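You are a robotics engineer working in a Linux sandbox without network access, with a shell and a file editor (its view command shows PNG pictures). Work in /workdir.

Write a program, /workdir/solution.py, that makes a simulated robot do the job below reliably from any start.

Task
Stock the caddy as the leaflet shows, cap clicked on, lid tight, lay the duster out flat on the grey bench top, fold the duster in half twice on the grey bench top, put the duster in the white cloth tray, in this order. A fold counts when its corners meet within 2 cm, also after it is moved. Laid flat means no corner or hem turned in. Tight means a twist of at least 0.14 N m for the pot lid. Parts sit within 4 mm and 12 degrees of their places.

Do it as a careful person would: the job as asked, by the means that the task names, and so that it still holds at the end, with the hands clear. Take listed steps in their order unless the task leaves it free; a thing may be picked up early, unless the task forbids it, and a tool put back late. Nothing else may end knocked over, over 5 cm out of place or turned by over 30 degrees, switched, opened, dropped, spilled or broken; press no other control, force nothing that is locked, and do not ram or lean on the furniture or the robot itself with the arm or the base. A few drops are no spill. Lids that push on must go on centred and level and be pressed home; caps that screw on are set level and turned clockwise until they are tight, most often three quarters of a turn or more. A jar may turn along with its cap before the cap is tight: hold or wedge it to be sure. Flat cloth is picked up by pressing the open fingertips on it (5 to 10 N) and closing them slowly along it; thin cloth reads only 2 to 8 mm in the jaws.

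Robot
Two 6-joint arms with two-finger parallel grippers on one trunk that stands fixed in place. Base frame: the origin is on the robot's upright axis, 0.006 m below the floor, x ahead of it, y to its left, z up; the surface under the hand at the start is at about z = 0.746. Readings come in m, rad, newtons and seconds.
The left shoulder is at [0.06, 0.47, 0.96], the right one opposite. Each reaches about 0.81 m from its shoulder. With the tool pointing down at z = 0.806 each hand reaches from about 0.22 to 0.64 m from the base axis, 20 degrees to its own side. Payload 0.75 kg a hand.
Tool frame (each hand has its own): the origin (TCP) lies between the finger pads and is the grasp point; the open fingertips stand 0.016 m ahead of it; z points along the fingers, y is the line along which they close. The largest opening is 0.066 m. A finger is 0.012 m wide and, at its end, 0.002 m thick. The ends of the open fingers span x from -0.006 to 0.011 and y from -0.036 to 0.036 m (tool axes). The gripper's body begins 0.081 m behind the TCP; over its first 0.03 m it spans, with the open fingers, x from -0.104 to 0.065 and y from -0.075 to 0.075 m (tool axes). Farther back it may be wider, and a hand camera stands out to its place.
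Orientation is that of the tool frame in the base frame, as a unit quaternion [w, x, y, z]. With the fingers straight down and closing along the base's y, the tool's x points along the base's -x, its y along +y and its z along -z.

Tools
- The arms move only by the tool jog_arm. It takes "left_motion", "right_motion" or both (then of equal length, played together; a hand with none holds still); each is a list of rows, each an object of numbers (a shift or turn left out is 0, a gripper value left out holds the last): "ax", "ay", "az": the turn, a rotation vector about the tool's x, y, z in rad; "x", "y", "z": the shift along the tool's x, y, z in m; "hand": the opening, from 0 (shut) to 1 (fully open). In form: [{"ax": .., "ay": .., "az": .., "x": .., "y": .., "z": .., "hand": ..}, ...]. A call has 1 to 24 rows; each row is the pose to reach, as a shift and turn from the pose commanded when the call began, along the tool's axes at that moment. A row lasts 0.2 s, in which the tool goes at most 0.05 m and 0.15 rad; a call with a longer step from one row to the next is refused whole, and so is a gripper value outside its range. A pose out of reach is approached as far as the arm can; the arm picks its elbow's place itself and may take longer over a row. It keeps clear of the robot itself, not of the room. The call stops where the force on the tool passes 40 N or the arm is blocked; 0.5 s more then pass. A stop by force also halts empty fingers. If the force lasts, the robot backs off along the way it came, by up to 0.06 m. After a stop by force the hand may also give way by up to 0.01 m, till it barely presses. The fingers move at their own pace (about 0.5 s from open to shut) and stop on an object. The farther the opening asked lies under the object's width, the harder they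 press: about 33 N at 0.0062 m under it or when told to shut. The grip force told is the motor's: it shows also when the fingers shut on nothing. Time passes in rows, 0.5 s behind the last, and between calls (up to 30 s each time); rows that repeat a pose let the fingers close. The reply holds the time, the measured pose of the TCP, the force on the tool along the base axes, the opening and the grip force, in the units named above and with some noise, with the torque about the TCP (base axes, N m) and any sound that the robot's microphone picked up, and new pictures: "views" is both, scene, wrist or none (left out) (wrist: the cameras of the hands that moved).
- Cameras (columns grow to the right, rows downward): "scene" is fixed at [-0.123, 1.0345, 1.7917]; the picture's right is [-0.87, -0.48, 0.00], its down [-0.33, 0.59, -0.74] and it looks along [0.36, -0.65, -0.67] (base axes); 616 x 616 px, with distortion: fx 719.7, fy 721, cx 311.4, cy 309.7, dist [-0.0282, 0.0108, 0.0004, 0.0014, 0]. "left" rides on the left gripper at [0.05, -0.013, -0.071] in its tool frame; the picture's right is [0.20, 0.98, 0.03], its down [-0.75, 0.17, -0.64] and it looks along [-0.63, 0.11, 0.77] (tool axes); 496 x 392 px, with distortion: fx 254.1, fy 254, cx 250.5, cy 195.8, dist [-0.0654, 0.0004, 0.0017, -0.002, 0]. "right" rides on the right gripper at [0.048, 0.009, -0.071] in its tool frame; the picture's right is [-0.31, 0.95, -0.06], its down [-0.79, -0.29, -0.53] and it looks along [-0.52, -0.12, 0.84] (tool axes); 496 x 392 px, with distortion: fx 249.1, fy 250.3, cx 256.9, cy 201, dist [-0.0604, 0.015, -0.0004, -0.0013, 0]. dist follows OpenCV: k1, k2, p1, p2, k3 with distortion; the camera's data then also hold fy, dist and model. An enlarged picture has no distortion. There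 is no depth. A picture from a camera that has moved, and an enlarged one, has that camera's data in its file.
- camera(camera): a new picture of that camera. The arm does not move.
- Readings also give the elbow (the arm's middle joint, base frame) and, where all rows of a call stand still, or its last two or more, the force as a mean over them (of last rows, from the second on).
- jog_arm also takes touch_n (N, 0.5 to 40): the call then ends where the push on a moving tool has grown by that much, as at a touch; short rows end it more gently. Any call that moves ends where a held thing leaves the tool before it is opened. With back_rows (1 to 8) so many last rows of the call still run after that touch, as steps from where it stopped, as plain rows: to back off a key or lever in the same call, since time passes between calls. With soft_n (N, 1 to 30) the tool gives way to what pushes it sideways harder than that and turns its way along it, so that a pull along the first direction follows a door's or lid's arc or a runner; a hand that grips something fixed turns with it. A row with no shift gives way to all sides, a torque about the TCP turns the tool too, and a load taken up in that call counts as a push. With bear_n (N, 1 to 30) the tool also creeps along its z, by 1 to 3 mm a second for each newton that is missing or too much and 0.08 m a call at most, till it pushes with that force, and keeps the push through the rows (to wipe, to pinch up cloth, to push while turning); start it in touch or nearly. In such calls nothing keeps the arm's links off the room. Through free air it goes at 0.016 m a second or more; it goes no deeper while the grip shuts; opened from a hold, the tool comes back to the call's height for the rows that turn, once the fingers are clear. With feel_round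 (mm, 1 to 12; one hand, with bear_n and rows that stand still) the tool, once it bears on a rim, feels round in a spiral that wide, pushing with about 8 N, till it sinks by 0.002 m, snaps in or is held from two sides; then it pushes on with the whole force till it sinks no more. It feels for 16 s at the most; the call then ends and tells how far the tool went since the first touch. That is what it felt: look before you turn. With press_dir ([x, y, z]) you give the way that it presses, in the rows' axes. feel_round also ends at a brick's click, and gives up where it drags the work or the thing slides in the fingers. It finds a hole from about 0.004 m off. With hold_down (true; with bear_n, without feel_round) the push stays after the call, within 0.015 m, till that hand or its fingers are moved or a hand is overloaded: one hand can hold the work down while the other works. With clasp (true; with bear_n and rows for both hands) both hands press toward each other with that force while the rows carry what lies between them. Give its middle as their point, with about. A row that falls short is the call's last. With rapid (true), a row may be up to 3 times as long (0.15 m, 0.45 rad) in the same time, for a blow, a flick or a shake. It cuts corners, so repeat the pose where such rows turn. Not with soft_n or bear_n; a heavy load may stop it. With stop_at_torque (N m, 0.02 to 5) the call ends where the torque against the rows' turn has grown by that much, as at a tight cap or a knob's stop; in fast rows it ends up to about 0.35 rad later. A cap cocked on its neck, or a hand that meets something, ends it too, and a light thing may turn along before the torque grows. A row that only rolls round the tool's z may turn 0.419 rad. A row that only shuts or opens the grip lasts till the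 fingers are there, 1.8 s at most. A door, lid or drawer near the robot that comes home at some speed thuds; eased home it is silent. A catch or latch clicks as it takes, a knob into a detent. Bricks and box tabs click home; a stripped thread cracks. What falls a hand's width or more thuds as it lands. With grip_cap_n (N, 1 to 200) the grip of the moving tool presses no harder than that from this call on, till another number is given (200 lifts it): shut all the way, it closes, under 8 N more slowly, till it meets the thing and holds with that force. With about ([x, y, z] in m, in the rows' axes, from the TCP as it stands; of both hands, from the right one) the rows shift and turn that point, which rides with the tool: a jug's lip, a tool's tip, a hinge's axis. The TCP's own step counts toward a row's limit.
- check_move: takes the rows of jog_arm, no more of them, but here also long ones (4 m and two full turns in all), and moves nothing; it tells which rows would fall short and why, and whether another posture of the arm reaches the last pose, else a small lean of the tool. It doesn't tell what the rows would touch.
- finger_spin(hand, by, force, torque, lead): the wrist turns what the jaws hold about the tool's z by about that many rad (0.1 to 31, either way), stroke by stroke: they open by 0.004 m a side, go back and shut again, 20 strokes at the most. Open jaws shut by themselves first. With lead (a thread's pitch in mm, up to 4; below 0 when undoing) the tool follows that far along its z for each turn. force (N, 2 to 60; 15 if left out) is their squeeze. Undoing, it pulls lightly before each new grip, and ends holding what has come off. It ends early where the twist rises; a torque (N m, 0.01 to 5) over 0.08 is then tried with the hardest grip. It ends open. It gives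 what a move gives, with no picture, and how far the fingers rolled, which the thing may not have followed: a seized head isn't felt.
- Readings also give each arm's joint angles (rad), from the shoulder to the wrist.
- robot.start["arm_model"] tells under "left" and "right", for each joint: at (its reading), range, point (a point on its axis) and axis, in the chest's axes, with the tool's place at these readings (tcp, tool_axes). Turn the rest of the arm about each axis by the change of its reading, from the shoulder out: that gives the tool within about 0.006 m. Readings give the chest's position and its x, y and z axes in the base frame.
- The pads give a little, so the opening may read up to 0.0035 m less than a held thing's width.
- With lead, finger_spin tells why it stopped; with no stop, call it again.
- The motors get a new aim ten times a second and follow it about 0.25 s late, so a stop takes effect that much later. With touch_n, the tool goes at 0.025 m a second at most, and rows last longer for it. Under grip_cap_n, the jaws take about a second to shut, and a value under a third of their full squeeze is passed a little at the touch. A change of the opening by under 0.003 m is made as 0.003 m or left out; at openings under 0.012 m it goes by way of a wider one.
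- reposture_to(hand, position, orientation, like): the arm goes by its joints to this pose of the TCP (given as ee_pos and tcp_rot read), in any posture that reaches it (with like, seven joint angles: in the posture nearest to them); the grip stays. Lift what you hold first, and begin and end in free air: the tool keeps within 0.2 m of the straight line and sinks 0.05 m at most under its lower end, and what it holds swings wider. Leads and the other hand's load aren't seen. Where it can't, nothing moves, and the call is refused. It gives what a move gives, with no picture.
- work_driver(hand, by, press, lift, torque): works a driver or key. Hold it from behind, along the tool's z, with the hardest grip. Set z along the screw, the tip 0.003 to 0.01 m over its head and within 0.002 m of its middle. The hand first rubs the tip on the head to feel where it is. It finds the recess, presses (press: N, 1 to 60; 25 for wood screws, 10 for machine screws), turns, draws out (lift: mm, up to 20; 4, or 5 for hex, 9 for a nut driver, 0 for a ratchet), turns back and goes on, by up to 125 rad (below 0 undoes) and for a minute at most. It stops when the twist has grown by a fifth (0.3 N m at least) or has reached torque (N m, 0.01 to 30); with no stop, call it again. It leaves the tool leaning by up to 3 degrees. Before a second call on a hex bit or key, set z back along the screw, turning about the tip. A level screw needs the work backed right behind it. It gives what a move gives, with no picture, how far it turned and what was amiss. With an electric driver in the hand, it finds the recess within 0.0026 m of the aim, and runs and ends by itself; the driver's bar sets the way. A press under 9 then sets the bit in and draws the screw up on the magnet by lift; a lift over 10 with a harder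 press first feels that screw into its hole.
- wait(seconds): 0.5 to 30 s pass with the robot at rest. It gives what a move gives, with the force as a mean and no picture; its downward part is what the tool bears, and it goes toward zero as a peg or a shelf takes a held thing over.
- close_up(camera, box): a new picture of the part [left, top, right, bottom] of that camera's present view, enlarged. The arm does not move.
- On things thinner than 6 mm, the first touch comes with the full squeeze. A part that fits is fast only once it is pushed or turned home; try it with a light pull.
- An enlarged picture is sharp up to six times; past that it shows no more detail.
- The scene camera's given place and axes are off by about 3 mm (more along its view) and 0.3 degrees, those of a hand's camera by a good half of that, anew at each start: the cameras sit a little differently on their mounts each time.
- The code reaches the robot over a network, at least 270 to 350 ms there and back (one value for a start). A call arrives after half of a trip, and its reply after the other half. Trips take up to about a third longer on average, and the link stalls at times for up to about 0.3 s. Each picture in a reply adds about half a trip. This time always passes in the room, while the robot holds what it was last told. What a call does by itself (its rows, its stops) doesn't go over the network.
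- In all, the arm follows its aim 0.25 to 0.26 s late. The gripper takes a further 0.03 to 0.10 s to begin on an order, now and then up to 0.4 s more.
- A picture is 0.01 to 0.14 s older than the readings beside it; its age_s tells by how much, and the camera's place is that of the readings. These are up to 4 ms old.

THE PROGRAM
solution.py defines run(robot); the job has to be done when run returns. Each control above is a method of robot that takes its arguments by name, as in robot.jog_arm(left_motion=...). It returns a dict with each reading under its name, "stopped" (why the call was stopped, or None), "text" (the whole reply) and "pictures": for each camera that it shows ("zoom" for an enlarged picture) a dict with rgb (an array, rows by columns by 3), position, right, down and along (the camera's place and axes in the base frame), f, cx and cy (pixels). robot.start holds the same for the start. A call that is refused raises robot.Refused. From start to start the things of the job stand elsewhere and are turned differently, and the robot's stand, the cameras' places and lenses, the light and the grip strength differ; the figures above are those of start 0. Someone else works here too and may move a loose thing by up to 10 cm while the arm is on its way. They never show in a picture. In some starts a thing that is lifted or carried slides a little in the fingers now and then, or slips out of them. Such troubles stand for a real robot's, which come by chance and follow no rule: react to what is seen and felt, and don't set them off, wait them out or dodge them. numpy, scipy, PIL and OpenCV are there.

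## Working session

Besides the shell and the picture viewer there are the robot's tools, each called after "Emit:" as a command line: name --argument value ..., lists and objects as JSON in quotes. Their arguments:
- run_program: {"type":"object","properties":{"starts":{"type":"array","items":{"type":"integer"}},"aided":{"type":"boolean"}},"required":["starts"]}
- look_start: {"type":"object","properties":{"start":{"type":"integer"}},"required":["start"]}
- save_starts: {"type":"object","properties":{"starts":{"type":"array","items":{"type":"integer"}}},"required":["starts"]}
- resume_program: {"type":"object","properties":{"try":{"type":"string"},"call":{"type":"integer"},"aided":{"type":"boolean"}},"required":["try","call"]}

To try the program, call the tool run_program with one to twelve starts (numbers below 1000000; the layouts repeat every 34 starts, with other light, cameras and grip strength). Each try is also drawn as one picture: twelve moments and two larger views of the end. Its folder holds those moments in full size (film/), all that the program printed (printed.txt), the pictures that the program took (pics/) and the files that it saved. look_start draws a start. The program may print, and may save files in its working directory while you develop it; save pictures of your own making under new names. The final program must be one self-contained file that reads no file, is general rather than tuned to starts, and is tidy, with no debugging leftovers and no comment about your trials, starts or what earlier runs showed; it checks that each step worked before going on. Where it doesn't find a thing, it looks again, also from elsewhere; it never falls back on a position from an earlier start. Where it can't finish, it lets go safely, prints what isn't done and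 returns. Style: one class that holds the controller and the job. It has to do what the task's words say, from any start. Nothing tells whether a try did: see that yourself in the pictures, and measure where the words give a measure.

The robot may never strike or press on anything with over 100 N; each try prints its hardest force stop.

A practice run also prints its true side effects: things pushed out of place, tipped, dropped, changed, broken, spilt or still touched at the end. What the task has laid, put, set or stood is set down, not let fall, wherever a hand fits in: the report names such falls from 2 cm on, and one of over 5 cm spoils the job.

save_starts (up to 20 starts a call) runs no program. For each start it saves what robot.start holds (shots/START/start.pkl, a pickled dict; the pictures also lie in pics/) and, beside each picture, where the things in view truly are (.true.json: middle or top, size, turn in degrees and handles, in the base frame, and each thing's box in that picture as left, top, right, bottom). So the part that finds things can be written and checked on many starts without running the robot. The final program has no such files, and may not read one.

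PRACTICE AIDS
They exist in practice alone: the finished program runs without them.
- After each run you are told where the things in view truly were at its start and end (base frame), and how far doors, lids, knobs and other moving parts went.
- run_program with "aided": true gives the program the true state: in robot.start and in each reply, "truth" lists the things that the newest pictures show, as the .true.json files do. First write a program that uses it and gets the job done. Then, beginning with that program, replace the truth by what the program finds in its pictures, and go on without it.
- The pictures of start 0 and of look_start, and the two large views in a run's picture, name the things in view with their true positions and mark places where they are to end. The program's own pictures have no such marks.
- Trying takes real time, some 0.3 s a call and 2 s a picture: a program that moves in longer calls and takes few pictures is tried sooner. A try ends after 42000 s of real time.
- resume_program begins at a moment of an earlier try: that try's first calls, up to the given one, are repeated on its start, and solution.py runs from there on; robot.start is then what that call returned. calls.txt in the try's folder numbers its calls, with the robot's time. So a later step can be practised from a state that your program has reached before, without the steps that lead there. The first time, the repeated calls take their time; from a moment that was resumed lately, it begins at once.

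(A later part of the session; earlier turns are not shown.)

```bash
cd /workdir && cat src/20_vision.py; cat tmp/cl.py tmp/show.py dev/util.py
```

```text
# ---------------------------------------------------------------- pictures

def camera_pose(picture):
    left, _, right = np.linalg.svd(np.array([picture["right"], picture["down"], picture["along"]]).T)
    return pose(left @ right, picture["position"])


def make_view(picture, frame, grey):
    """A picture freed of distortion and scaled so that the bench is about (1, 1, 1)."""
    lens = np.array([[picture["f"], 0, picture["cx"]],
                     [0, picture.get("fy", picture["f"]), picture["cy"]], [0, 0, 1]])
    image = np.ascontiguousarray(picture["rgb"])
    if "dist" in picture:
        image = cv2.undistort(image, lens, np.array(picture["dist"], float))
    image = cv2.GaussianBlur((image / grey).astype(np.float32), (0, 0), 0.8)
    return {"frame": frame, "eye": frame[:3, 3], "lens": lens, "image": image,
            "hsv": cv2.cvtColor(image, cv2.COLOR_RGB2HSV), "size": np.array(image.shape[1::-1])}


def project(view, points):
    seen = (np.asarray(points) - view["eye"]) @ view["frame"][:3, :3] @ view["lens"].T
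    return seen[..., :2] / np.maximum(seen[..., 2:], 1e-6)


def sight_lines(view, pixels):
    pixels = np.asarray(pixels, float)
    ones = np.ones(pixels.shape[:-1] + (1,))
    return np.concatenate([pixels, ones], -1) @ np.linalg.inv(view["lens"]).T @ view["frame"][:3, :3].T


def on_level(view, pixels, height):
    lines = sight_lines(view, pixels)
    return view["eye"] + lines * (height - view["eye"][2]) / np.minimum(lines[..., 2:], -1e-3)


def in_picture(view, pixels, margin=2):
    return ((pixels >= margin) & (pixels < view["size"] - margin)).all(-1)


def sample(image, pixels):
    """The image at an array of pixel positions; 0 outside of it."""
    count = pixels.size // 2
    table = np.resize(np.clip(pixels, -9, 9999).astype(np.float32), (count // 256 + 1, 256, 2))
    values = cv2.remap(image, table, None, cv2.INTER_LINEAR).reshape(-1, *image.shape[2:])
    return values[:count].reshape(pixels.shape[:-1] + image.shape[2:])


def tint(view, colour):
    """How well each pixel fits a colour, from 0 to 1."""
    if colour not in view:
        hue, saturation, value = cv2.split(view["hsv"])
        if colour == "black":
            share = ramp(value, 0.48, 0.34) * ramp(saturation * value, 0.14, 0.08)
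        elif colour == "light":
            share = 2 * np.clip(value * (1 - saturation) - 0.8, 0, 1)
        elif colour == "grey":
            share = ramp(value, 0.45, 0.62) * ramp(saturation, 0.2, 0.1)
        elif colour == "slate":
            share = ramp(value, 0.08, 0.16) * ramp(value, 1.25, 1.05) * ramp(saturation, 0.3, 0.15)
        else:
            middle, spread, least = HUES[colour]
            saturation = saturation + 0.3 * np.maximum(value - 1.5, 0)
            share = (ramp(np.abs((hue - middle + 180) % 360 - 180), spread + 4, spread - 4)
                     * ramp(saturation, least - 0.07, least + 0.07) * ramp(saturation * value, 0.03, 0.08))
            if colour == "blue":
                share = share * saturation * value
                strong = share[share > 0.15]
                share = np.minimum(share / (np.percentile(strong, 80) if strong.size > 30 else 1.0), 1.2)
        view[colour] = share.astype(np.float32)
    return view[colour]


def level_grid(centre, half, cell):
    """Points on a level square; the first index runs along y, the second along x."""
    steps = np.arange(-round(half / cell), round(half / cell) + 1) * cell
    x, y = np.meshgrid(steps, steps)
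    return np.stack([x, y, 0 * x], -1) + centre


def match_pattern(chart, grid, pattern, half, yaws, allowed=True):
    """For each yaw the best place of a level pattern in a chart: (score, pose), the best first."""
    local = level_grid(np.zeros(3), half, grid[0, 1, 0] - grid[0, 0, 0])
    found = []
    for yaw in yaws:
        x, y, _ = np.moveaxis(local @ about_z(yaw), -1, 0)
        weights = pattern(x, y).astype(np.float32)
        score = cv2.filter2D(chart.astype(np.float32), -1, weights / weights[weights > 0].sum(),
                             borderType=cv2.BORDER_CONSTANT)
        best = np.unravel_index((score + 9 * allowed).argmax(), score.shape)
        found.append((score[best], pose(about_z(yaw), grid[best])))
    return sorted(found, key=lambda entry: -entry[0])


def outside_box(x, y, size):
    return np.maximum(np.abs(x) - size[0] / 2, np.abs(y) - size[1] / 2)


def caddy_pattern(x, y):
    out = outside_box(x, y, CADDY_SIZE)
    holes = np.any([np.hypot(x - a, y - b) < r for a, b, r in HOLES.values()], 0)
    return np.where(holes, -2.0, np.where(out < 0, 1.0, -0.8 * (out < 0.012)))


def slab_pattern(x, y, size):
    out = outside_box(x, y, size)
    return np.where(out < 0, 1.0, -1.0 * (out < 0.2 * min(size[:2])))


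def bench_pattern(x, y):
    out = outside_box(x, y, BENCH_SIZE)
    return np.where(out < 0, 1.0 * (out > -0.06), -1.0 * (out < 0.04) * (y < 0.2))


def line_outline(start, end, colour, step=0.002):
    parts = np.linspace(0.04, 0.96, max(2, int(length(end - start) / step)))[:, None]
    return start + parts * (end - start), np.tile(unit(end - start), (len(parts), 1)), colour


def arc_outline(centre, radius, start, end, colour, step=0.002):
    angles = np.linspace(start, end, max(4, int(abs(end - start) * radius / step)), endpoint=False)
    return centre + radius * heading(angles), heading(angles + np.sign(end - start) * np.pi / 2), colour


def frame_outline(corners, colour):
    return [line_outline(corners[i], corners[(i - 1) % 4], colour, 0.004) for i in range(4)]


def caddy_outline(eye):
    """Edges are given as points, directions and the colour that the eye sees on their left."""
    return ([arc_outline(np.array([x, y, CADDY_SIZE[2]]), r, 2 * np.pi, 0, "blue", 0.0025)
             for x, y, r in HOLES.values()] + frame_outline(box_corners(CADDY_SIZE), "blue"))


def band_outline(bands, eye):
    """The borders of coloured bands round the z axis, as they are seen from the eye."""
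    edges = []
    for radius, low, high, colour, low_face, high_face in bands:
        front = bearing(eye)
        half = np.arccos(min(1.0, radius / (np.hypot(eye[0], eye[1]) + 1e-9)))
        left, right = front - half, front + half
        wall = half > 0.1 and high > low
        if wall:
            edges.append(line_outline(radius * heading(right) + low * UP, radius * heading(right) + high * UP, colour))
            edges.append(line_outline(radius * heading(left) + high * UP, radius * heading(left) + low * UP, colour))
        if high_face and eye[2] > high:
            edges.append(arc_outline(high * UP, radius, right, (left if wall else right) + 2 * np.pi, colour))
        elif wall:
            edges.append(arc_outline(high * UP, radius, right, left, colour))
        if low_face and eye[2] < low:
            edges.append(arc_outline(low * UP, radius, left, right - 2 * np.pi, colour))
        elif wall:
            edges.append(arc_outline(low * UP, radius, left, right, colour))
    return edges


def bar_outline(name, eye):
    """The edges of a bar that are seen from the eye; two of its sides face along y."""
    sides, high, colour = BARS[name]
    angles = np.pi / 2 + np.arange(sides) * 2 * np.pi / sides
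    seen = heading(angles) @ eye > RADIUS[name] + 0.02 * length(eye)
    low = RADIUS[name] / np.cos(np.pi / sides) * heading(angles - np.pi / sides)
    top, edges = low + high * UP, band_outline(BRISTLES, eye) if name == "brush" else []
    for i in range(sides):
        after = (i + 1) % sides
        if seen[i - 1] and not seen[i]:
            edges.append(line_outline(low[i], top[i], colour, 0.004))
        elif seen[i] and not seen[i - 1]:
            edges.append(line_outline(top[i], low[i], colour, 0.004))
        elif seen[i] and sides < 8:
            edges.append(line_outline(top[i], low[i], "any", 0.0015 * sides))
        if seen[i] != (eye[2] > high):
            edges.append(line_outline(*top[[after, i] if seen[i] else [i, after]], colour, 0.001))
        if seen[i] != (eye[2] < 0):
            edges.append(line_outline(*low[[i, after] if seen[i] else [after, i]], colour, 0.001))
    return edges


def outline_of(name, mirroring=False):
    """The function that gives a thing's edges for a place of the eye."""
    if mirroring and name == "rod":
        return lambda eye: [(points, directions, "any") for points, directions, _ in bar_outline(name, eye)]
    if name in BANDS:
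        return lambda eye: band_outline(BANDS[name], eye)
    if name in BARS:
        return lambda eye: bar_outline(name, eye)
    if name == "caddy":
        return caddy_outline
    if name == "leaflet":
        board = np.array([EX, unit(LEAFLET_RISE), 0 * UP])
        edges = (frame_outline((box_corners((0.138, 0.069, 0)) + [0.13, 0.0655, 0]) @ board, "blue") * 2
                 + frame_outline(box_corners((LEAFLET_WIDTH, length(LEAFLET_RISE), 0)) @ board
                                 + LEAFLET_RISE / 2, "any"))
    elif name == "tray":
        edges = frame_outline(box_corners(TRAY_SIZE), "light")
    else:
        edges = frame_outline(box_corners(REST_PLATE), "wood") + [
            edge for side in (-1, 1) for edge in frame_outline(box_corners(REST_RAIL) + side * RAIL_AT * EX, "any")[1::2]]
    return lambda eye: edges


def likely_poses(view, outline, centres, yaws, gap):
    """The poses, the best first, at which an outline has its colours inside and not outside."""
    tiles = np.unique(np.round(centres[:, 0] / 0.1) * 1000 + np.round(centres[:, 1] / 0.1), return_inverse=True)[1]
    found = []
    for tile, yaw in itertools.product(np.unique(tiles), yaws):
        spots, rotation = centres[tiles == tile], about_z(yaw)
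        eye = (view["eye"] - spots.mean(0)) @ rotation
        edges = outline(eye)
        stride = max(1, sum(len(edge[0]) for edge in edges) // 45)
        scores = []
        for points, directions, colour in edges:
            across = gap * unit(np.cross(eye - points, directions))
            pixels = [project(view, spots[:, None] + side[::stride] @ rotation.T)
                      for side in (points + across, points - across)]
            inner, outer = (sample(view["image"] if colour == "any" else tint(view, colour), side) for side in pixels)
            step = 3 * length(inner - outer) if colour == "any" else inner - outer
            scores.append(np.clip(step * (3 if colour in ("light", "blue") else 1), -1, 1)
                          * in_picture(view, pixels[0]) * in_picture(view, pixels[1]))
        score = np.hstack(scores).mean(1) if scores else np.zeros(1)
        found.append((score.max(), pose(rotation, spots[score.argmax()])))
    distinct = []
    for score, frame in sorted(found, key=lambda entry: -entry[0])[:200]:
        if all(length(frame[:3, 3] - other[:3, 3]) > 0.025 for _, other in distinct):
            distinct.append((score, frame))
    return distinct


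def contrast(first, second):
    """How plainly two colours differ, from 0 to 1."""
    step = length(first - second) / (0.3 + 0.2 * length(first + second))
    return step / (step + 0.12)


def agreement(view, outline, frames, gap):
    """For each of some like poses, how well an outline lies on edges with its colours inside."""
    eye, scores = carry(inverse(frames[0]), view["eye"]), [np.zeros((len(frames), 1))]
    shown = [np.ones((len(frames), 1))]
    gap = max(gap, 1.2 * length(eye) / view["lens"][0, 0])
    for points, directions, colour in outline(eye):
        across = gap * unit(np.cross(eye - points, directions))
        inner, outer = (project(view, side @ frames[:, :3, :3].transpose(0, 2, 1) + frames[:, None, :3, 3])
                        for side in (points + across, points - across))
        score = contrast(sample(view["image"], inner), sample(view["image"], outer))
        if colour != "any":
            score *= sample(tint(view, colour), inner)
        if colour in HUES:
            score *= 1 - 0.7 * sample(tint(view, colour), outer)
        shown.append(in_picture(view, inner) & in_picture(view, outer))
        scores.append(score * shown[-1])
    return np.hstack(scores).mean(1) / max(np.hstack(shown)[0].mean(), 0.7)


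def polish(views, outline, start, spread, pivot):
    """Search at random round a pose for the one that agrees best with some views: (score, pose)."""
    random, to_pivot = np.random.default_rng(0), pose(np.eye(3), pivot)
    middle, shape = np.zeros(6), np.eye(6)
    for gap in (0.003, 0.0025, 0.002, 0.0015, 0.0012, 0.001, 0.0008, 0.0007, 0.0007):
        draws = middle + np.vstack([np.zeros(6), random.normal(size=(200, 6)) @ np.linalg.cholesky(shape).T])
        frames = start @ to_pivot @ np.array([nudge(draw * spread) for draw in draws]) @ inverse(to_pivot)
        scores = np.mean([agreement(view, outline, frames, gap) for view in views], 0)
        order = np.argsort(0.002 * (draws ** 2).sum(1) - scores)
        best = draws[order[:20]]
        middle, shape = best.mean(0), 0.15 * shape + 0.85 * np.cov(best.T)
    return scores[order[0]], frames[order[0]]


def lying_poses(view, name, centre, half):
    """Likely poses, the best first, of a bar that lies near a place."""
    _, high, colour = BARS[name]
    cell, found = 0.0016, []
    local = level_grid(np.zeros(3), half + high / 2, cell)
    long, wide = round(high / 2 / cell), round(1.15 * RADIUS[name] / cell)
    for yaw in np.arange(0, np.pi, 0.06):
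        grid = local @ about_z(yaw).T + centre
        pixels = project(view, grid)
        chart, share = sample(view["image"], pixels), sample(tint(view, colour), pixels)
        borders = []
        for axis, offset, run, play in ((0, wide, (2 * long, 1), (3, 1)), (1, long, (1, wide + 1), (1, 9))):
            for way in (-1, 1):
                edge = contrast(np.roll(chart, 1, axis), np.roll(chart, -1, axis)) * np.roll(share, way, axis)
                edge *= 1 - 0.7 * np.roll(share, -2 * way, axis) * (colour in HUES)
                borders.append(np.roll(cv2.dilate(cv2.blur(edge, run), np.ones(play)), -way * offset, axis))
        score = ((borders[0] * borders[1]) ** 2 * borders[2] * borders[3]).clip(0) ** (1 / 6)
        score *= cv2.blur(share, (2 * long, wide + 1)) * (length(local) < half)
        for _ in range(3):
            middle = grid[np.unravel_index(score.argmax(), score.shape)]
            found.append((score.max(), yaw, middle))
            score *= length(grid - middle) > 0.015
    distinct = []
    for score, yaw, middle in sorted(found, key=lambda entry: -entry[0]):
        if len(distinct) < 4 and all(length(middle - carry(other, high / 2 * UP)) > 0.012 for _, other in distinct):
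            rotations = [about_z(yaw + way) @ about_y(np.pi / 2) @ about_z(np.pi / 2) for way in (0, np.pi)]
            frames = [pose(rotation, middle - high / 2 * rotation[:, 2]) for rotation in rotations]
            ends = [sample(tint(view, "brass"), project(view, carry(frame, np.outer([0.09, 0.098, 0.106], UP)))).sum()
                    for frame in frames]
            distinct.append((score, frames[np.argmax(ends)]))
    return distinct


def trace_edges(view, frame, edges, reach):
    """Look across each model edge for the true one.

    Gives the model points, the normals of the planes through the eye and the
    edges found, and a weight that is 0 where nothing was found.
    """
    local = np.vstack([edge[0] for edge in edges])
    colours = np.concatenate([[edge[2]] * len(edge[0]) for edge in edges])
    points = carry(frame, local)
    pixels = project(view, points)
    along = unit(project(view, points + 1e-4 * np.vstack([edge[1] for edge in edges]) @ frame[:3, :3].T) - pixels)
    outward = np.stack([-along[:, 1], along[:, 0]], -1)
    span = max(2.5, reach * view["lens"][0, 0] / np.median(length(points - view["eye"])))
    step = max(0.5, span / 30)
    gap = max(1, round(2.0 / step))
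    count = int(span / step)
    offsets = np.arange(-count - gap, count + gap + 1) * step
    across = pixels[:, None] + offsets[:, None] * outward[:, None]
    slope = length(np.gradient(sample(view["image"], across), axis=1))[:, gap:-gap] / min(step, 1.0)
    score = np.sqrt(slope)
    for colour in set(colours) - {"any", "slate"}:
        share = sample(tint(view, colour), across[colours == colour])
        score[colours == colour] *= ramp(share[:, :-2 * gap] - share[:, 2 * gap:], 0.03, 0.5)
    offsets = offsets[gap:-gap]
    best = (score * (1 - 0.4 * (offsets / span) ** 2)).argmax(1)
    rows = np.arange(len(best))
    near = slope * (np.abs(offsets - offsets[best][:, None]) <= max(2.5, step))
    near = np.maximum(near - 0.6 * near.max(1, keepdims=True), 1e-12)
    found = pixels + outward * ((near * offsets).sum(1) / near.sum(1))[:, None]
    weight = ramp(score[rows, best], 0.08, 0.16) * in_picture(view, found, 4)
    planes = unit(np.cross(sight_lines(view, found), sight_lines(view, found + along)))
    return local, planes, weight


def fit_pose(views, outline, start, spread, reaches, pivot=(0.0, 0.0, 0.0), noise=0.001):
    """Fit a thing's pose to its edges in some views.

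    spread tells how far the pose may be from start: three turns about the pivot
    and three shifts, in the thing's own axes.  Gives the pose, for each view the
    share of the outline that was found, and the information matrix.
    """
    six, spread = np.zeros(6), np.maximum(spread, 1e-6)
    to_pivot = pose(np.eye(3), pivot)
    frame, shares, information = start, [0.0] * len(views), np.eye(6)
    for reach in reaches:
        traces = []
        for index, view in enumerate(views):
            edges = outline(carry(inverse(frame), view["eye"]))
            if edges:
                traces.append((index, view, *trace_edges(view, frame, edges, reach)))
        for _ in range(4):
            information, pull = np.diag(spread ** -2.0), -six / spread ** 2
            for index, view, local, planes, weight in traces:
                error = ((carry(frame, local) - view["eye"]) * planes).sum(1)
                pixel = length(frame[:3, 3] - view["eye"]) / view["lens"][0, 0]
                shares[index] = np.mean((weight > 0.3) & (np.abs(error) < 0.0005 + 0.7 * pixel))
                weight = weight / (1 + (error / (0.3 * reach + 0.3 * pixel)) ** 2) ** 2 / noise ** 2
                normals = planes @ frame[:3, :3]
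                rates = np.hstack([np.cross(local - pivot, normals), normals])
                information += rates.T @ (rates * weight[:, None])
                pull -= rates.T @ (weight * error)
            six = six + np.linalg.solve(information, pull)
            frame = start @ to_pivot @ nudge(six) @ inverse(to_pivot)
    return frame, np.array(shares), information


def align_caddy(view, guess):
    """The caddy's pose in a view whose own orientation may be some degrees off."""
    chart = cv2.resize(np.minimum(tint(view, "blue"), 1), None, fx=0.25, fy=0.25, interpolation=cv2.INTER_AREA)
    pixels = np.stack(np.meshgrid(np.arange(chart.shape[1]), np.arange(chart.shape[0])), -1) * 4 + 1.5
    middle = carry(guess, CADDY_SIZE[2] * UP) - view["eye"]
    centred = hinge(swing(middle, sight_lines(view, view["size"] / 2)), view["eye"])
    lines, pad, trials = sight_lines(view, pixels), 60, []
    for roll, nearer in itertools.product(np.arange(-4, 5) * 0.045, (-0.02, 0.0, 0.02)):
        frame = centred @ hinge(turn(unit(middle) * roll), view["eye"]) @ shifted(guess, unit(middle) * nearer)
        eye, local = carry(inverse(frame), view["eye"]), lines @ frame[:3, :3]
        spots = eye + local * (CADDY_SIZE[2] - eye[2]) / np.minimum(local[..., 2:], -1e-3)
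        weights = caddy_pattern(spots[..., 0], spots[..., 1]).astype(np.float32)
        _, score, _, corner = cv2.minMaxLoc(cv2.matchTemplate(np.pad(chart - 0.4, pad), weights, cv2.TM_CCORR))
        ends = sight_lines(view, [view["size"] / 2, view["size"] / 2 + 4 * (np.array(corner) - pad)])
        trials.append((score, hinge(swing(*ends), view["eye"]) @ frame))
    start = max(trials, key=lambda trial: trial[0])[1]
    return fit_pose([view], caddy_outline, start, [0.05] * 3 + [0.02] * 3,
                    (0.006, 0.004, 0.003, 0.002, 0.001, 0.0005), noise=0.0002)


def ring_area(ring):
    return np.cross(ring, np.roll(ring, -1, 0))[:, 2].sum() / 2


def ring_depth(ring, points):
    """How far points lie inside a closed line."""
    return np.array([cv2.pointPolygonTest(ring[:, :2].astype(np.float32), point[:2].tolist(), True) for point in points])


def even_ring(ring, step=0.002):
    """A closed line, anticlockwise and with its points at even steps."""
    ring = np.vstack([ring, ring[:1]])[::1 if ring_area(ring) > 0 else -1]
    run = np.r_[0, np.cumsum(length(np.diff(ring, axis=0)))]
    return np.stack([np.interp(np.arange(0, run[-1], step), run, column) for column in ring.T], -1)


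def rim_corners(rim):
    """The corners of a cloth's rim: tip, the ways of the rim before and after it, how square it is."""
    def spot(offset):
        return np.roll(rim, -offset, 0)

    def opening(before, after):
        return np.arctan2(np.cross(after, before)[:, 2], (after * before).sum(1)) % (2 * np.pi)

    sharp = opening(spot(-9) - rim, spot(9) - rim) + opening(spot(-20) - rim, spot(20) - rim)
    before, after = unit(spot(-32) - spot(-4)), unit(spot(32) - spot(4))
    crooked = np.max([length(np.cross(spot(way * offset) - spot(way * 4), side))
                      for way, side in ((-1, before), (1, after)) for offset in range(0, 32, 4)], 0)
    square = np.exp(-((opening(before, after) - np.pi / 2) / 0.35) ** 2 - (crooked / 0.007) ** 2)
    tips = np.flatnonzero((sharp == ndimage.minimum_filter1d(sharp, 25, mode="wrap")) & (sharp < 5.2))
    return [(rim[i], before[i], after[i], square[i]) for i in tips]


def rim_box(rim):
    """The four-sided figure whose sides run along most of a rim, anticlockwise, a long side first."""
    box = np.c_[cv2.boxPoints(cv2.minAreaRect(rim[:, :2].astype(np.float32))), np.full(4, rim[0, 2])]
    box = box[::1 if ring_area(box) > 0 else -1]
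    nearest = segment_gap(rim[:, None], box, np.roll(box, -1, 0)).argmin(1)
    lines = []
    for side in range(4):
        points = np.vstack([rim[nearest == side], box[side], box[(side + 1) % 4]])
        dx, dy, x, y = cv2.fitLine(1000 * points[:, :2].astype(np.float32), cv2.DIST_HUBER, 0, 0.01, 0.001).ravel()
        lines.append([dy, -dx, (dx * y - dy * x) / 1000])
    meets = np.cross(np.roll(lines, 1, 0), lines)
    box[:, :2] = meets[:, :2] / meets[:, 2:]
    return np.roll(box, int(length(box[1] - box[0]) < length(box[2] - box[1])), 0)

"""cl.py COLS W RUNGLOB... : the cloth charts of some runs, one run per row"""
from dev.util import *
cols,w=int(sys.argv[1]),int(sys.argv[2]);ims=[]
for g in sys.argv[3:]:
  for r in sorted(glob.glob('runs/'+g)):
    L=[cv2.resize(cv2.imread(f),(w,w),interpolation=cv2.INTER_AREA) for f in sorted(glob.glob(r+'/fit_*_cloth.jpg'))]
    while len(L)%cols:L.append(np.zeros((w,w,3),np.uint8))
    ims+=L
mont(ims,'tmp/o.png',cols)
"""show.py COLS W item... ; item = RUN:N (view of call N), RUN:fN (fit pictures of call N), or a file"""
from dev.util import *
cols,w=int(sys.argv[1]),int(sys.argv[2]);ims=[];C={}
for a in sys.argv[3:]:
    if ':' not in a: L=[cv2.imread(a)]
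    else:
        run,ns=a.split(':');L=[]
        for n in ns.split(','):
            if n[0]=='f': L+=[cv2.imread(f) for f in sorted(glob.glob(f'runs/{run}/fit_{int(n[1:]):03d}_*'))]
            else:
                V=C.setdefault(run,None) or views(run);C[run]=V;k=max(k for k in V if k<=int(n));L.append(bgr(load(V[k])['image']))
    for im in L:
        s=w/max(im.shape[:2]);im=cv2.resize(im,None,fx=s,fy=s,interpolation=cv2.INTER_AREA);cv2.putText(im,a[-22:],(3,12),0,.4,(255,255,255));ims.append(im)
H=max(i.shape[0] for i in ims);ims=[np.pad(i,((0,H-i.shape[0]),(0,w-i.shape[1]),(0,0))) for i in ims]
while len(ims)%cols: ims.append(ims[0]*0)
cv2.imwrite('tmp/o.png',np.vstack([np.hstack(ims[i:i+cols]) for i in range(0,len(ims),cols)]))
import sys,glob,json,pickle;sys.path[:0]=['/workdir/dev','/workdir/tmp']
from lib import *
from mont import mont
def views(run):
    """call number -> (view loader, log entry)"""
    run=sorted(glob.glob(f'/workdir/runs/{run}*'),key=len)[0];log=pickle.load(open(run+'/log.pkl','rb'))
    fs=sorted(glob.glob(run+'/pics/*.png'),key=lambda f:int(f.split('/')[-1].split('_')[0]));ls=[l for l in log if l['control'] in('camera','close_up')]
    fs=fs[len(fs)-len(ls):]
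    return {l['n']:(f,l) for f,l in zip(fs,ls)}
def load(e):
    f,l=e;p=json.load(open(f[:-3]+'json'));p['rgb']=cv2.imread(f)[...,::-1];return make_view(p,l['frame'],l['grey'])
def state(run,name=''):
    run=sorted(glob.glob(f'/workdir/runs/{run}*'),key=len)[0];f=sorted(glob.glob(f'{run}/state_*{name}.pkl'),key=lambda f:int(f.split('state_')[1].split('_')[0]))[-1]
    j=Dev.__new__(Dev);j.__dict__.update(pickle.load(open(f,'rb')));j.note=print;return j
def bgr(im): return (im*150).clip(0,255).astype(np.uint8)[...,::-1].copy()
def topdown(v,c,half=.25,cell=.001): return bgr(sample(v['image'],project(v,level_grid(np.array(c),half,cell)[::-1,::-1].transpose(1,0,2))))
```

```bash
cd /workdir && python tmp/cl.py 6 320 '029_start20' '030_start17' && cp tmp/o.png tmp/o1.png && ls runs/031_start17 && grep -n "cloth" runs/031_start17/notes.txt | tail -8 | cut -c1-500
```

```text
calls.txt
film
film.png
fit_367_005_tray.jpg
fit_367_006_tray.jpg
fit_369_cloth.jpg
fit_372_010_aim.jpg
fit_379_cloth.jpg
fit_381_013_aim.jpg
fit_387_cloth.jpg
fit_390_016_aim.jpg
fit_391_017_aim.jpg
fit_408_cloth.jpg
fit_411_020_aim.jpg
fit_412_021_aim.jpg
fit_428_cloth.jpg
fit_431_024_aim.jpg
fit_432_025_aim.jpg
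fit_448_cloth.jpg
fit_451_028_aim.jpg
fit_452_029_aim.jpg
fit_467_cloth.jpg
fit_470_032_aim.jpg
fit_471_033_aim.jpg
fit_486_cloth.jpg
fit_489_036_aim.jpg
fit_490_037_aim.jpg
fit_510_cloth.jpg
fit_513_040_aim.jpg
fit_514_041_aim.jpg
fit_529_cloth.jpg
fit_532_044_aim.jpg
fit_533_045_aim.jpg
fit_549_cloth.jpg
fit_552_048_aim.jpg
fit_553_049_aim.jpg
fit_569_cloth.jpg
fit_583_cloth.jpg
fit_586_054_aim.jpg
fit_587_055_aim.jpg
fit_602_cloth.jpg
fit_604_058_aim.jpg
fit_617_cloth.jpg
fit_619_061_aim.jpg
fit_634_cloth.jpg
log.pkl
notes.txt
pics
printed.txt
solution.py
state_367_site.pkl
state_369_seen.pkl
state_379_seen.pkl
state_387_seen.pkl
state_408_seen.pkl
state_428_seen.pkl
state_448_seen.pkl
state_467_seen.pkl
state_486_seen.pkl
state_510_seen.pkl
state_529_seen.pkl
state_549_seen.pkl
state_569_seen.pkl
state_580_flat.pkl
state_599_fold1.pkl
state_615_fold2.pkl
state_634_end.pkl
64:[510 1018.2] cloth area 0.967 sides [355. 267. 347. 272.] dent 18 | (0.94, 28) [[253, 169, 0], [252, -181, 5], [479, -166, 13], [518, 167, 0]] 
72:[529 1064.0] cloth area 0.959 sides [360. 264. 348. 270.] dent 18 | (0.93, 28) [[241, 150, 0], [266, -196, 1], [487, -160, 13], [501, 177, 0]] 
80:[549 1111.1] cloth area 0.957 sides [361. 262. 347. 270.] dent 16 | (0.93, 28) [[250, 164, 0], [254, -183, 2], [478, -163, 13], [513, 172, 0]] 
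88:[569 1158.2] cloth area 0.954 sides [361. 259. 347. 270.] dent 14 | (0.91, 28) [[253, 173, 0], [250, -177, 2], [465, -146, 12], [517, 169, 0]] 
95:[583 1190.1] cloth area 0.959 sides [353. 263. 351. 270.] dent 18 | (0.91, 28) [[252, 184, 0], [246, -168, 3], [464, -143, 13], [521, 171, 0]] 
101:[602 1236.7] cloth area 0.49 sides [353. 139. 352. 133.] dent 14 | (0.5, 27) [[477, 175, 3], [450, -179, 0], [426, -151, 13], [491, 166, 0]] 
105:[617 1268.7] cloth area 0.29 sides [193. 130. 196. 167.] dent 23 | (0.28, 28) [[456, 66, 6], [468, 55, 4], [498, 40, 0], [471, 54, 5]] 
108:[634 1303.6] cloth area 0.262 sides [187. 130. 183. 151.] dent 13 | (0.27, 37) [[654, -281, 22], [666, -288, 10], [692, -302, 4], [591, -303, 17]] 
```

View /workdir/tmp/o1.png

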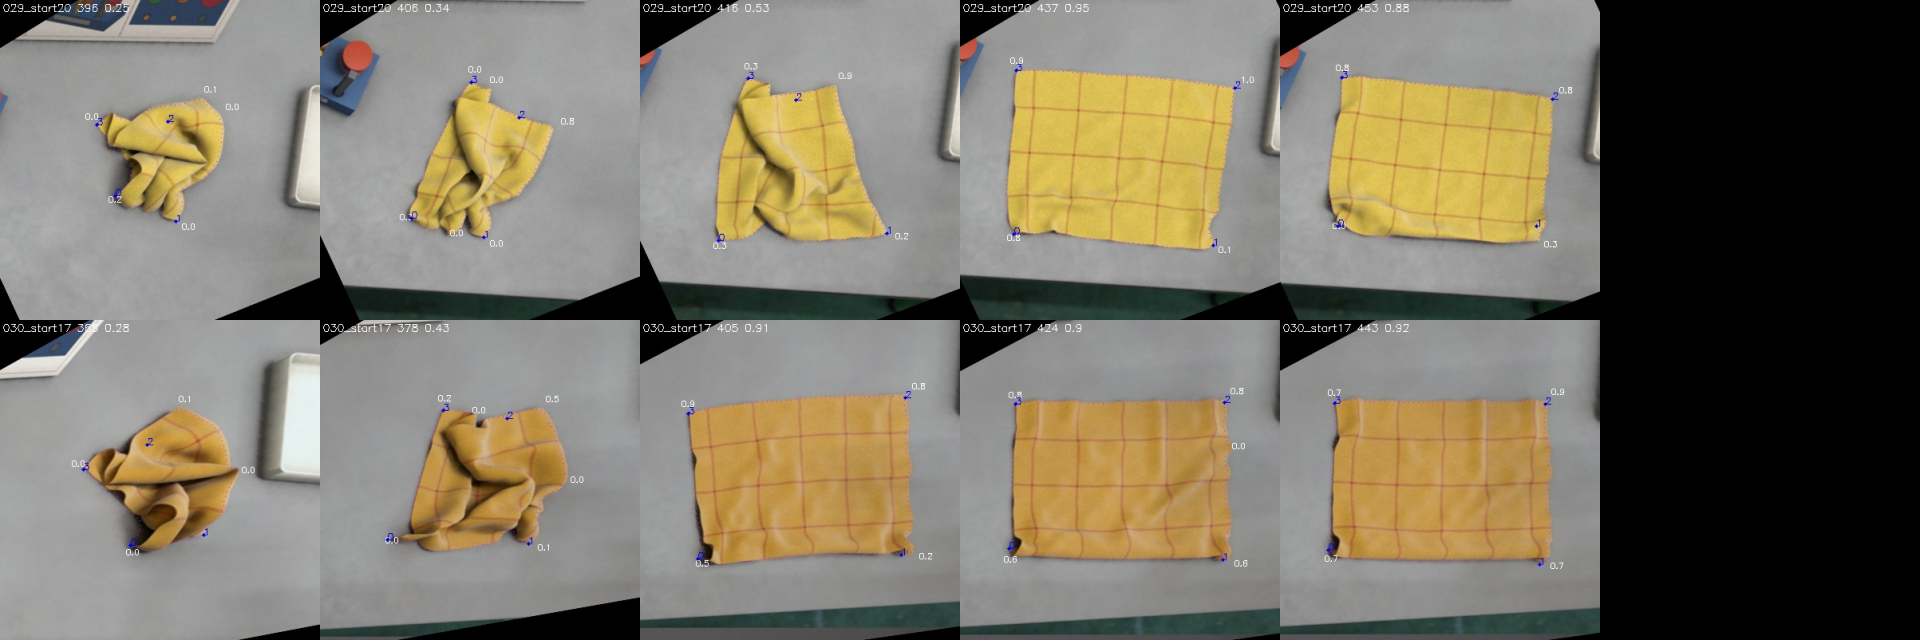

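```bash
cd /workdir && ls shots | tr '\n' ' '; sed -n '/def hem_grips/,/def span/p' runs/030_start17/solution.py; cat tmp/lay.py | head -40
```

```text
0 1 10 11 12 13 14 15 16 17 18 19 2 20 21 22 23 24 25 26 27 28 29 3 30 31 32 33 4 5 6 7 8 9     def hem_grips(self, rim):
        """The best two corners to hang the duster by: stances, and the site's side that they go to; or None."""
        corners, options = rim_corners(rim), []
        for first, second in itertools.permutations(corners, 2):
            along = second[0] - first[0]
            inward = unit(np.cross(UP, along))
            beyond = -((rim - first[0]) @ inward).min()
            askew = abs(unit(along) @ self.site[:3, 0])
            if length(along) > 0.2 and beyond < 0.06:
                options.append((first[3] + second[3] + 2 * np.exp(-((length(along) - 0.34) / 0.07) ** 2)
                                - 25 * beyond - 1.5 * askew ** 2, first, second, inward))
        for score, first, second, inward in sorted(options, key=lambda option: -option[0])[:3]:
            side, stances = -np.sign(inward @ self.site[:3, 0]), {}
            ends = [(first[0], first[2], first[1], first[3]), second]
            for hand, (tip, hem, flank, square) in zip(HANDS[::-int(side)], ends):
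                spot = tip + 0.028 * hem + 0.02 * flank if square > 0.4 else tip + 0.025 * unit(hem + flank)
                move = shifted(hinge(swing(inward, -side * self.site[:3, 0]), spot), self.site_corner(hand, side, 0.03) - spot)
                stances[hand] = self.stance(hand, spot, hem if square > 0.4 else second[0] - first[0], [move])
            self.note('hem', score, side, first[0], first[3], second[0], second[3], [bool(s) for s in stances.values()])  #D
            if all(stances.values()):
                return {hand: stance[1] for hand, stance in stances.items()}, side
        return None

    def hang_and_lay(self, stances, side):
        """Lift the duster by two corners, stretch the hem between them and draw it down on to the site."""
        self.pinch(stances, 0.04)
        left, right = (stances[hand][:3, 3] for hand in HANDS)
        rotation = swing(left - right, self.site[:3, 1])

        def held(back, height, span):
            return {hand: pose(rotation @ stances[hand][:3, :3], carry(
                self.site, [side * (DUSTER_SIZE[0] / 2 - 0.02 - back), -SENSE[hand] * span / 2, height])) for hand in HANDS}

        span = length(left - right) - 0.06
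        self.place["duster"] = self.site
        self.sweep([{hand: shifted(tips, 0.08 * UP + 0.03 * SENSE[hand] * unit(left - right)) for hand, tips in stances.items()},
                    held(0.14, 0.3, span)], 0.025)
        while span < 0.4 and length(self.tips("left")[:3, 3] - self.tips("right")[:3, 3]) > span - 0.008:
            self.check_hold(HANDS)
            span += 0.015
            self.sweep([held(0.14, 0.3, span)])
            self.note('   span', span, length(self.tips("left")[:3, 3] - self.tips("right")[:3, 3]), self.force('left'), self.force('right'))  #D
        span = length(self.tips("left")[:3, 3] - self.tips("right")[:3, 3])
        self.look('scene', carry(self.site, box_corners((0.2, 0.4, 0.32))))  #D
        self.sweep([held(0.28, 0.28, span), held(0.025, 0.015, span), held(0.0, 0.004, span)], 0.016)
        self.check_hold(HANDS)
        self.smooth_out(held(0.0, 0.0, span), 0.046)

    def spread_duster(self):
        for _ in range(4):
            rim = self.see_duster()
            self.mark('seen')  #D
            grips = ring_area(rim) > 0.04 and self.hem_grips(rim)
            if grips:
                self.hang_and_lay(*grips)
            else:
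                self.pull_out(rim)
        self.see_duster()

    # ------------------------------------------------------------ the job

    def recover(self):
        """After a mishap: note what the hands have lost, and raise them."""
        self.call("wait", seconds=1.0)
        for hand in HANDS:
            if self.held[hand] and not self.holds(hand, self.held[hand][0]):
                self.lost[self.held[hand][0]] = flat(self.load_pose(hand)[:3, 3]) + self.level * UP
                self.held[hand] = None
            if not self.held[hand]:
                self.set_jaws(hand, self.width(hand) + 0.012)
            tool = self.tool(hand)
            tips = carry(tool, TIPS)
            if tips[2] < self.level + 0.15:
                self.slide(hand, self.within_reach(hand, tool[:3, :3], flat(tips) + (self.level + 0.17) * UP))
        if "caddy" in self.lost:
            self.refind_caddy()
            del self.lost["caddy"]

    def achieve(self, step, *arguments, tries=8):
        """Do a step, again if something goes wrong."""
        for self.mishaps in range(tries):
            try:
                if self.mishaps:
                    self.recover()
                return step(*arguments)
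            except (RuntimeError, self.robot.Refused) as error:
                self.note('FAILED', step.__name__, arguments, error)  #D
                trouble = error
        raise RuntimeError(trouble)

    def prepare(self):
        """Find the things and calibrate the arms."""
        self.find_caddy()
        self.find_bench()
        self.survey(STANDING, self.bench[:3, 3], 1)
        for hand in (OTHER[self.stocker], self.stocker):
            self.travel(OTHER[hand], self.resting_posture(OTHER[hand], away_from=self.caddy_corners() + 0.2 * UP))
            if not self.calibrate(hand):
                raise RuntimeError(f"the {hand} hand's camera doesn't see the caddy")
        if self.refind_caddy() > 0.004:
            raise RuntimeError("the caddy was moved")
        missing = [name for name in STANDING if name not in self.place]
        if missing:
            self.survey(missing, self.place["caddy"][:3, 3] / 2 + self.bench[:3, 3] / 2 - 0.1 * EX, 8)

    def locate(self, name):
        """Find a thing whose place is not known."""
        near = self.lost.get(name, self.bench[:3, 3])
        if name in BARS:
            if name not in self.lost and "rest" not in self.place:
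                self.locate("rest")
            near = self.lost.pop(name, None)
            self.find_bars([bar for bar in BARS if bar not in self.seated],
                           self.place["rest"][:3, 3] if near is None else near)
        else:
            self.survey([name], near)
        if name not in self.place:
            raise RuntimeError(f"the {name} was not found")

    def stock(self, name):
        hand, helper = self.stocker, OTHER[self.stocker]
        for _ in range(8):
            if name in self.seated:
                return self.check_seat(hand, name)
            if self.held[hand]:
                self.fit_in(hand)
            elif self.held[helper]:
                (self.hand_over if name in BARS else self.put_aside)(helper)
            elif name in self.place:
                (self.fetch_bar if name in BARS else self.fetch)(name)
            else:
                self.locate(name)
        raise RuntimeError(f"the {name} is not in its place")

import pickle, time, os, traceback
np.set_printoptions(suppress=True, linewidth=220, precision=2)
TRUE = dict(caddy='care caddy', can='spray can', pot='grease pot', oil='oil bottle', brush='wire brush', rod='brass rod', stone='polishing stone', cap='can cap', lid='pot lid', duster='duster', tray='white cloth tray', rest='tool rest', bench='grey bench top', leaflet='leaflet')
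class Dev(Job):
    def __init__(self, robot, state=None):
        self.log = []; self.n = 0; self.truth = {t['name']: t for t in robot.start.get('truth', [])}; self.t0 = time.time()
        if state is None: Job.__init__(self, robot)
        else:
            self.__dict__.update(pickle.load(open(state, 'rb'))); self.robot = robot; self.now.update(robot.start); self.__dict__.setdefault('going', {h: np.zeros(6) for h in HANDS}); self.__dict__.setdefault('lost', {}); self.stocker = 'left'; self.__dict__.setdefault('mishaps', 0); self.__dict__.setdefault('lid_turn', 0); self.__dict__.setdefault('caddy_home', self.place['caddy']); self.grey = {(c, z): self.grey.get((c, z), self.grey.get(c)).copy() for c in self.wide for z in (False, True)}
    def call(self, control, **k):
        t = time.time(); aim = {h: self.aim[h].copy() for h in HANDS}
        r = Job.call(self, control, **k); self.n += 1
        self.truth.update({t['name']: t for t in r.get('truth', [])})
        e = dict(n=self.n, control=control, args=k, reply={a: b for a, b in r.items() if a != 'pictures'}, real=time.time() - t, aim=aim, tool={h: self.tool(h) for h in HANDS}, q=dict(self.q))
        if 'camera' in k: e['frame'] = self.camera_frame(k['camera']); e['grey'] = self.grey[k['camera'], control == 'close_up'].copy()
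        self.log.append(e)
        extra = [l for l in r['text'].split('\n') if not l.startswith(('time', 'left_', 'right_', 'chest', 'left joints', 'right joints', 'stops so far', 'stopped in')) and 'stops so far' not in l and 'of its own' not in l and l.strip() not in ('', 'taken')]
        if extra or r['stopped']: self.note('   >>', control, r['stopped'], '|', ' / '.join(extra))
        return r
    def note(self, *a):
        with open('notes.txt', 'a') as f: print(f"[{self.n} {self.now.get('time')}]", *[round(float(x), 4) if isinstance(x, (float, np.floating)) else x for x in a], file=f)
    def mark(self, name):
        d = {k: v for k, v in self.__dict__.items() if k not in ('robot', 'log', 't0')}; d['now'] = {k: v for k, v in self.now.items() if k != 'pictures'}
        pickle.dump(d, open(f'state_{self.n}_{name}.pkl', 'wb')); self.note('MARK', name, 'real', round(time.time() - self.t0), 'cpu', round(time.process_time()))
    def true(self, name):
        t = self.truth.get(TRUE[name]) or self.truth.get('cloth tray' if name == 'tray' else '')
        return t
    def adopt_truth(self, names=('can','pot','oil','cap','lid','tray','rest','leaflet')):
        c = self.true('caddy'); self.off = self.place['caddy'][:3, 3] - (np.array(c['centre']) - [0, 0, .015])
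        for n in names:
            t = self.truth.get('cloth tray') if n == 'tray' else self.true(n)
            if t is None: continue
            p = np.array(t['centre']) + self.off; p[2] = self.level; R = about_z(np.radians(t.get('yaw', 0)))
            if n == 'leaflet': p = p - R @ [0, .085, 0]
            self.place[n] = pose(R, p)
    def to_true(self):
        c = self.caddy0; return pose(about_z(np.radians(c[0]['yaw'])), np.array(c[0]['centre']) - [0, 0, .015]) @ inverse(c[1])
    def miss(self, name, frame):
        if not hasattr(self, 'caddy0'): self.caddy0 = (self.true('caddy'), self.place['caddy'])
        t = self.truth.get('cloth tray') if name == 'tray' else self.true(name)
        if not t or not self.caddy0[0]: return ''
        c = np.array(t['centre']); mine = carry(self.to_true(), self.extent(name, frame).mean(0))
        return 'vs truth', ((mine - c) * 1000).round(1).tolist(), t.get('yaw'), t.get('tilt')
    def draw(self, view, outline, frame, tag):
        im = (view['image'] * 150).clip(0, 255).astype(np.uint8)[..., ::-1].copy()
        for o, f in zip(*((outline, frame) if isinstance(outline, list) else ([outline], [frame]))):
            for e in o(carry(inverse(f), view['eye'])):
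                for p in project(view, carry(f, e[0])): cv2.circle(im, tuple(int(v) for v in np.clip(p, -9, 9999) + .5), 1, (255, 0, 255), -1)
        cv2.imwrite(f'fit_{self.n:03d}_{len(os.listdir(".")):03d}_{tag}.jpg', im)
    def cloth_note(self, view, rim, tag='cloth'):
        d = self.true('duster'); c = np.r_[(rim.min(0) + rim.max(0))[:2] / 2, self.level]; H = .26; cell = .0013
        g = level_grid(c, H, cell)[::-1, ::-1].transpose(1, 0, 2); im = (sample(view['image'], project(view, g)) * 150).clip(0, 255).astype(np.uint8)[..., ::-1].copy()
        P = lambda p: (int((H - p[1] + c[1]) / cell + .5), int((H - p[0] + c[0]) / cell + .5))
        for p in rim[::4]: im[min(P(p)[1], len(im) - 1), min(P(p)[0], len(im) - 1)] = (255, 0, 255)
        for t, b, a, s in rim_corners(rim): cv2.putText(im, f'{s:.1f}', P(t - .012 * (a + b)), 0, .35, (255, 255, 255))
        box = rim_box(rim); own = []
        if d:
            own = carry(inverse(self.to_true()), np.array(d['own_corners']))
            for i, p in enumerate(own): cv2.circle(im, P(p), 2, (255, 0, 0), -1); cv2.putText(im, str(i), P(p), 0, .4, (255, 0, 0))
            own = ((own - self.level * UP) * 1000).round().astype(int).tolist()
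        cv2.putText(im, f'{os.getcwd()[-11:]} {self.n} {d and d.get("lies_open")}', (3, 14), 0, .45, (255, 255, 255))
        cv2.imwrite(f'fit_{self.n:03d}_{tag}.jpg', im)
        self.note(tag, 'area', round(ring_area(rim) / .091, 3), 'sides', (length(np.roll(box, -1, 0) - box) * 1000).round(), 'dent', round(1000 * length(even_ring(box)[:, None] - rim).min(1).max()), '|', d and (d.get('lies_open'), round(1000 * (d['top_z'] - self.caddy0[0]['centre'][2] + .015))), own, d and {k: v for k, v in d.items() if k not in ('name', 'centre', 'corners', 'own_corners', 'top_z', 'lies_open', 'box')} or '')
    def done(self): pickle.dump(self.log, open('log.pkl', 'wb'))
def find_state(robot):
    import glob
    if not robot.start.get('time'): return None
    best = []
    for f in glob.glob('/workdir/runs/*/state_*.pkl'):
        if not any(k in f for k in globals().get('MARKS', ('stocked',))): continue
        now = pickle.load(open(f, 'rb'))['now']
        best.append((abs(now['time'] - robot.start['time']) * .002 + sum(length(np.array(now[h + '_ee_pos']) - robot.start[h + '_ee_pos']) for h in HANDS), -os.path.getmtime(f), f))
    open('notes.txt', 'a').write(f'STATE {min(best)}\n')
    return min(best)[2]
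def run(robot):
    job = Dev(robot, globals().get('STATE') or find_state(robot))
    try: experiment(job)
    except Exception: job.note(traceback.format_exc()); print(traceback.format_exc()[-600:])
    finally: job.done()

def experiment(j):
    j.clear_site();j.mark('site')
    j.spread_duster();j.mark('seen')
from dev.util import *
def layout(s):
    D={}
    for g in glob.glob(f'/workdir/shots/{s}/pics/*.true.json'):
        U=json.load(open(g));U=U if isinstance(U,list) else U.get('things');D.update({t['name']:t for t in U})
    class R: start=pickle.load(open(f'/workdir/shots/{s}/start.pkl','rb'))
    j=Dev(R);j.note=lambda *a:0;j.D=D;j.level=D['care caddy']['centre'][2]-.015 if 'care caddy' in D else .74
    for n,t in (('caddy','care caddy'),('tray','cloth tray'),('tray','white cloth tray'),('rest','tool rest'),('leaflet','leaflet'),('duster','duster'),('bench','grey bench top')):
        if t in D and n not in j.place:
            p=np.array(D[t]['centre'] if 'centre' in D[t] else D[t]['top'],float);p[2]=j.level;Q=about_z(np.radians(D[t].get('yaw',0)))
            if n=='leaflet':p=p-Q@[0,.085,0]
            j.place[n]=pose(Q,p)
    if 'rest' not in j.place: j.place['rest']=pose(np.eye(3),flat(D['brass rod']['centre'])+j.level*UP)
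    j.bench=j.place.pop('bench',None);j.seated=list(SEATS)
    if 'caddy' in j.place: j.move_caddy(j.place['caddy'])
    return j
def plot(j,extra=(),S=300):
    im=np.full((int(.85*S),int(1.3*S),3),60,np.uint8);P=lambda p:np.round(np.c_[(.65-p[:,1])*S,(.9-p[:,0])*S]).astype(np.int32)
    if j.bench is not None: cv2.fillPoly(im,[P(carry(j.bench,box_corners((*BENCH_SIZE,0)))[:4])],(150,150,150))
    for n,c in (('caddy',(200,80,0)),('tray',(255,255,255)),('rest',(80,130,190)),('leaflet',(200,220,220))):
        if n in j.place: cv2.fillPoly(im,[P(j.extent(n)[:4])],c)
    if 'duster' in j.place: cv2.circle(im,tuple(P(j.place['duster'][None,:3,3])[0].tolist()),int(.1*S),(0,200,230),1)
    for h in HANDS: cv2.circle(im,tuple(P(SHOULDER[h][None])[0].tolist()),int(.7*S),(0,0,0),1)
    for e in extra: cv2.polylines(im,[P(np.array(e))],True,(0,0,255),1)
    return im
if __name__=='__main__':
    ims=[]
    for s in range(34):
        j=layout(s)
        if s==0:print(list(j.D),j.D.get('grey bench top'))
        im=plot(j,S=230);cv2.putText(im,str(s),(3,14),0,.5,(0,255,255));ims.append(im)
    mont(ims,'tmp/o.png',6)
```

Emit:
save_starts --starts '[51,85,54,88]'

```text
shots/51: start.pkl, pics/000_scene.true.json, pics/000_right.true.json, pics/000_left.true.json
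shots/85: start.pkl, pics/000_scene.true.json, pics/000_right.true.json, pics/000_left.true.json
shots/54: start.pkl, pics/000_scene.true.json, pics/000_right.true.json, pics/000_left.true.json
shots/88: start.pkl, pics/000_scene.true.json, pics/000_right.true.json, pics/000_left.true.json
```

```bash
cd /workdir && cat > tmp/a.py <<'E'
from lay import *
for s in (17,51,85,20,54,88):
    d=layout(s).D.get('duster');print(s,d and (d['lies_open'],d['top_z'],(np.array(d['own_corners'])*1000).round().astype(int).tolist()))
print(d.keys(), d.get('size'))
for s in range(34):
    j=layout(s);t=j.place.get('tray');print(s,t is not None and (t[:2,3].round(2).tolist(),round(np.degrees(bearing(t[:,0])))),end='; ')
E
python tmp/a.py; python tmp/lay.py >/dev/null
```

```text
17 (0.28, 0.798, [[420, -53, 737], [438, -172, 737], [585, -78, 737], [544, 25, 737]])
51 (0.28, 0.805, [[473, -100, 745], [491, -219, 745], [638, -125, 745], [596, -23, 745]])
85 (0.28, 0.808, [[473, -100, 747], [491, -219, 747], [638, -125, 747], [596, -23, 747]])
20 (0.25, 0.801, [[478, 69, 745], [436, -30, 747], [598, -17, 745], [593, 99, 745]])
54 (0.25, 0.804, [[478, 69, 748], [436, -30, 750], [598, -17, 748], [593, 99, 748]])
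88 (0.25, 0.793, [[428, 73, 737], [386, -27, 740], [548, -14, 737], [543, 102, 737]])
dict_keys(['name', 'centre', 'corners', 'top_z', 'own_corners', 'lies_open', 'box']) None
0 ([0.67, -0.35], -114); 1 ([0.53, -0.42], -106); 2 ([0.55, -0.37], -108); 3 ([0.66, -0.36], -108); 4 ([0.61, -0.36], -97); 5 ([0.61, -0.37], -101); 6 ([0.62, -0.45], -113); 7 ([0.64, -0.46], -91); 8 ([0.63, -0.38], -98); 9 ([0.61, -0.5], -108); 10 ([0.63, -0.35], -72); 11 ([0.49, -0.42], -117); 12 ([0.55, -0.37], -109); 13 ([0.54, -0.27], -77); 14 ([0.62, -0.37], -115); 15 ([0.63, -0.42], -135); 16 ([0.65, -0.29], -120); 17 ([0.61, -0.38], -95); 18 ([0.64, -0.38], -92); 19 ([0.6, -0.37], -88); 20 ([0.54, -0.34], -98); 21 ([0.59, -0.38], -64); 22 ([0.65, -0.28], -120); 23 ([0.7, -0.38], -73); 24 ([0.66, -0.32], -93); 25 ([0.68, -0.42], -91); 26 ([0.66, 0.24], -50); 27 ([0.6, -0.34], -83); 28 ([0.6, -0.38], -98); 29 ([0.55, -0.37], -124); 30 ([0.67, -0.4], -110); 31 ([0.65, -0.33], -108); 32 ([0.62, -0.48], -112); 33 ([0.59, -0.46], -110); 
```

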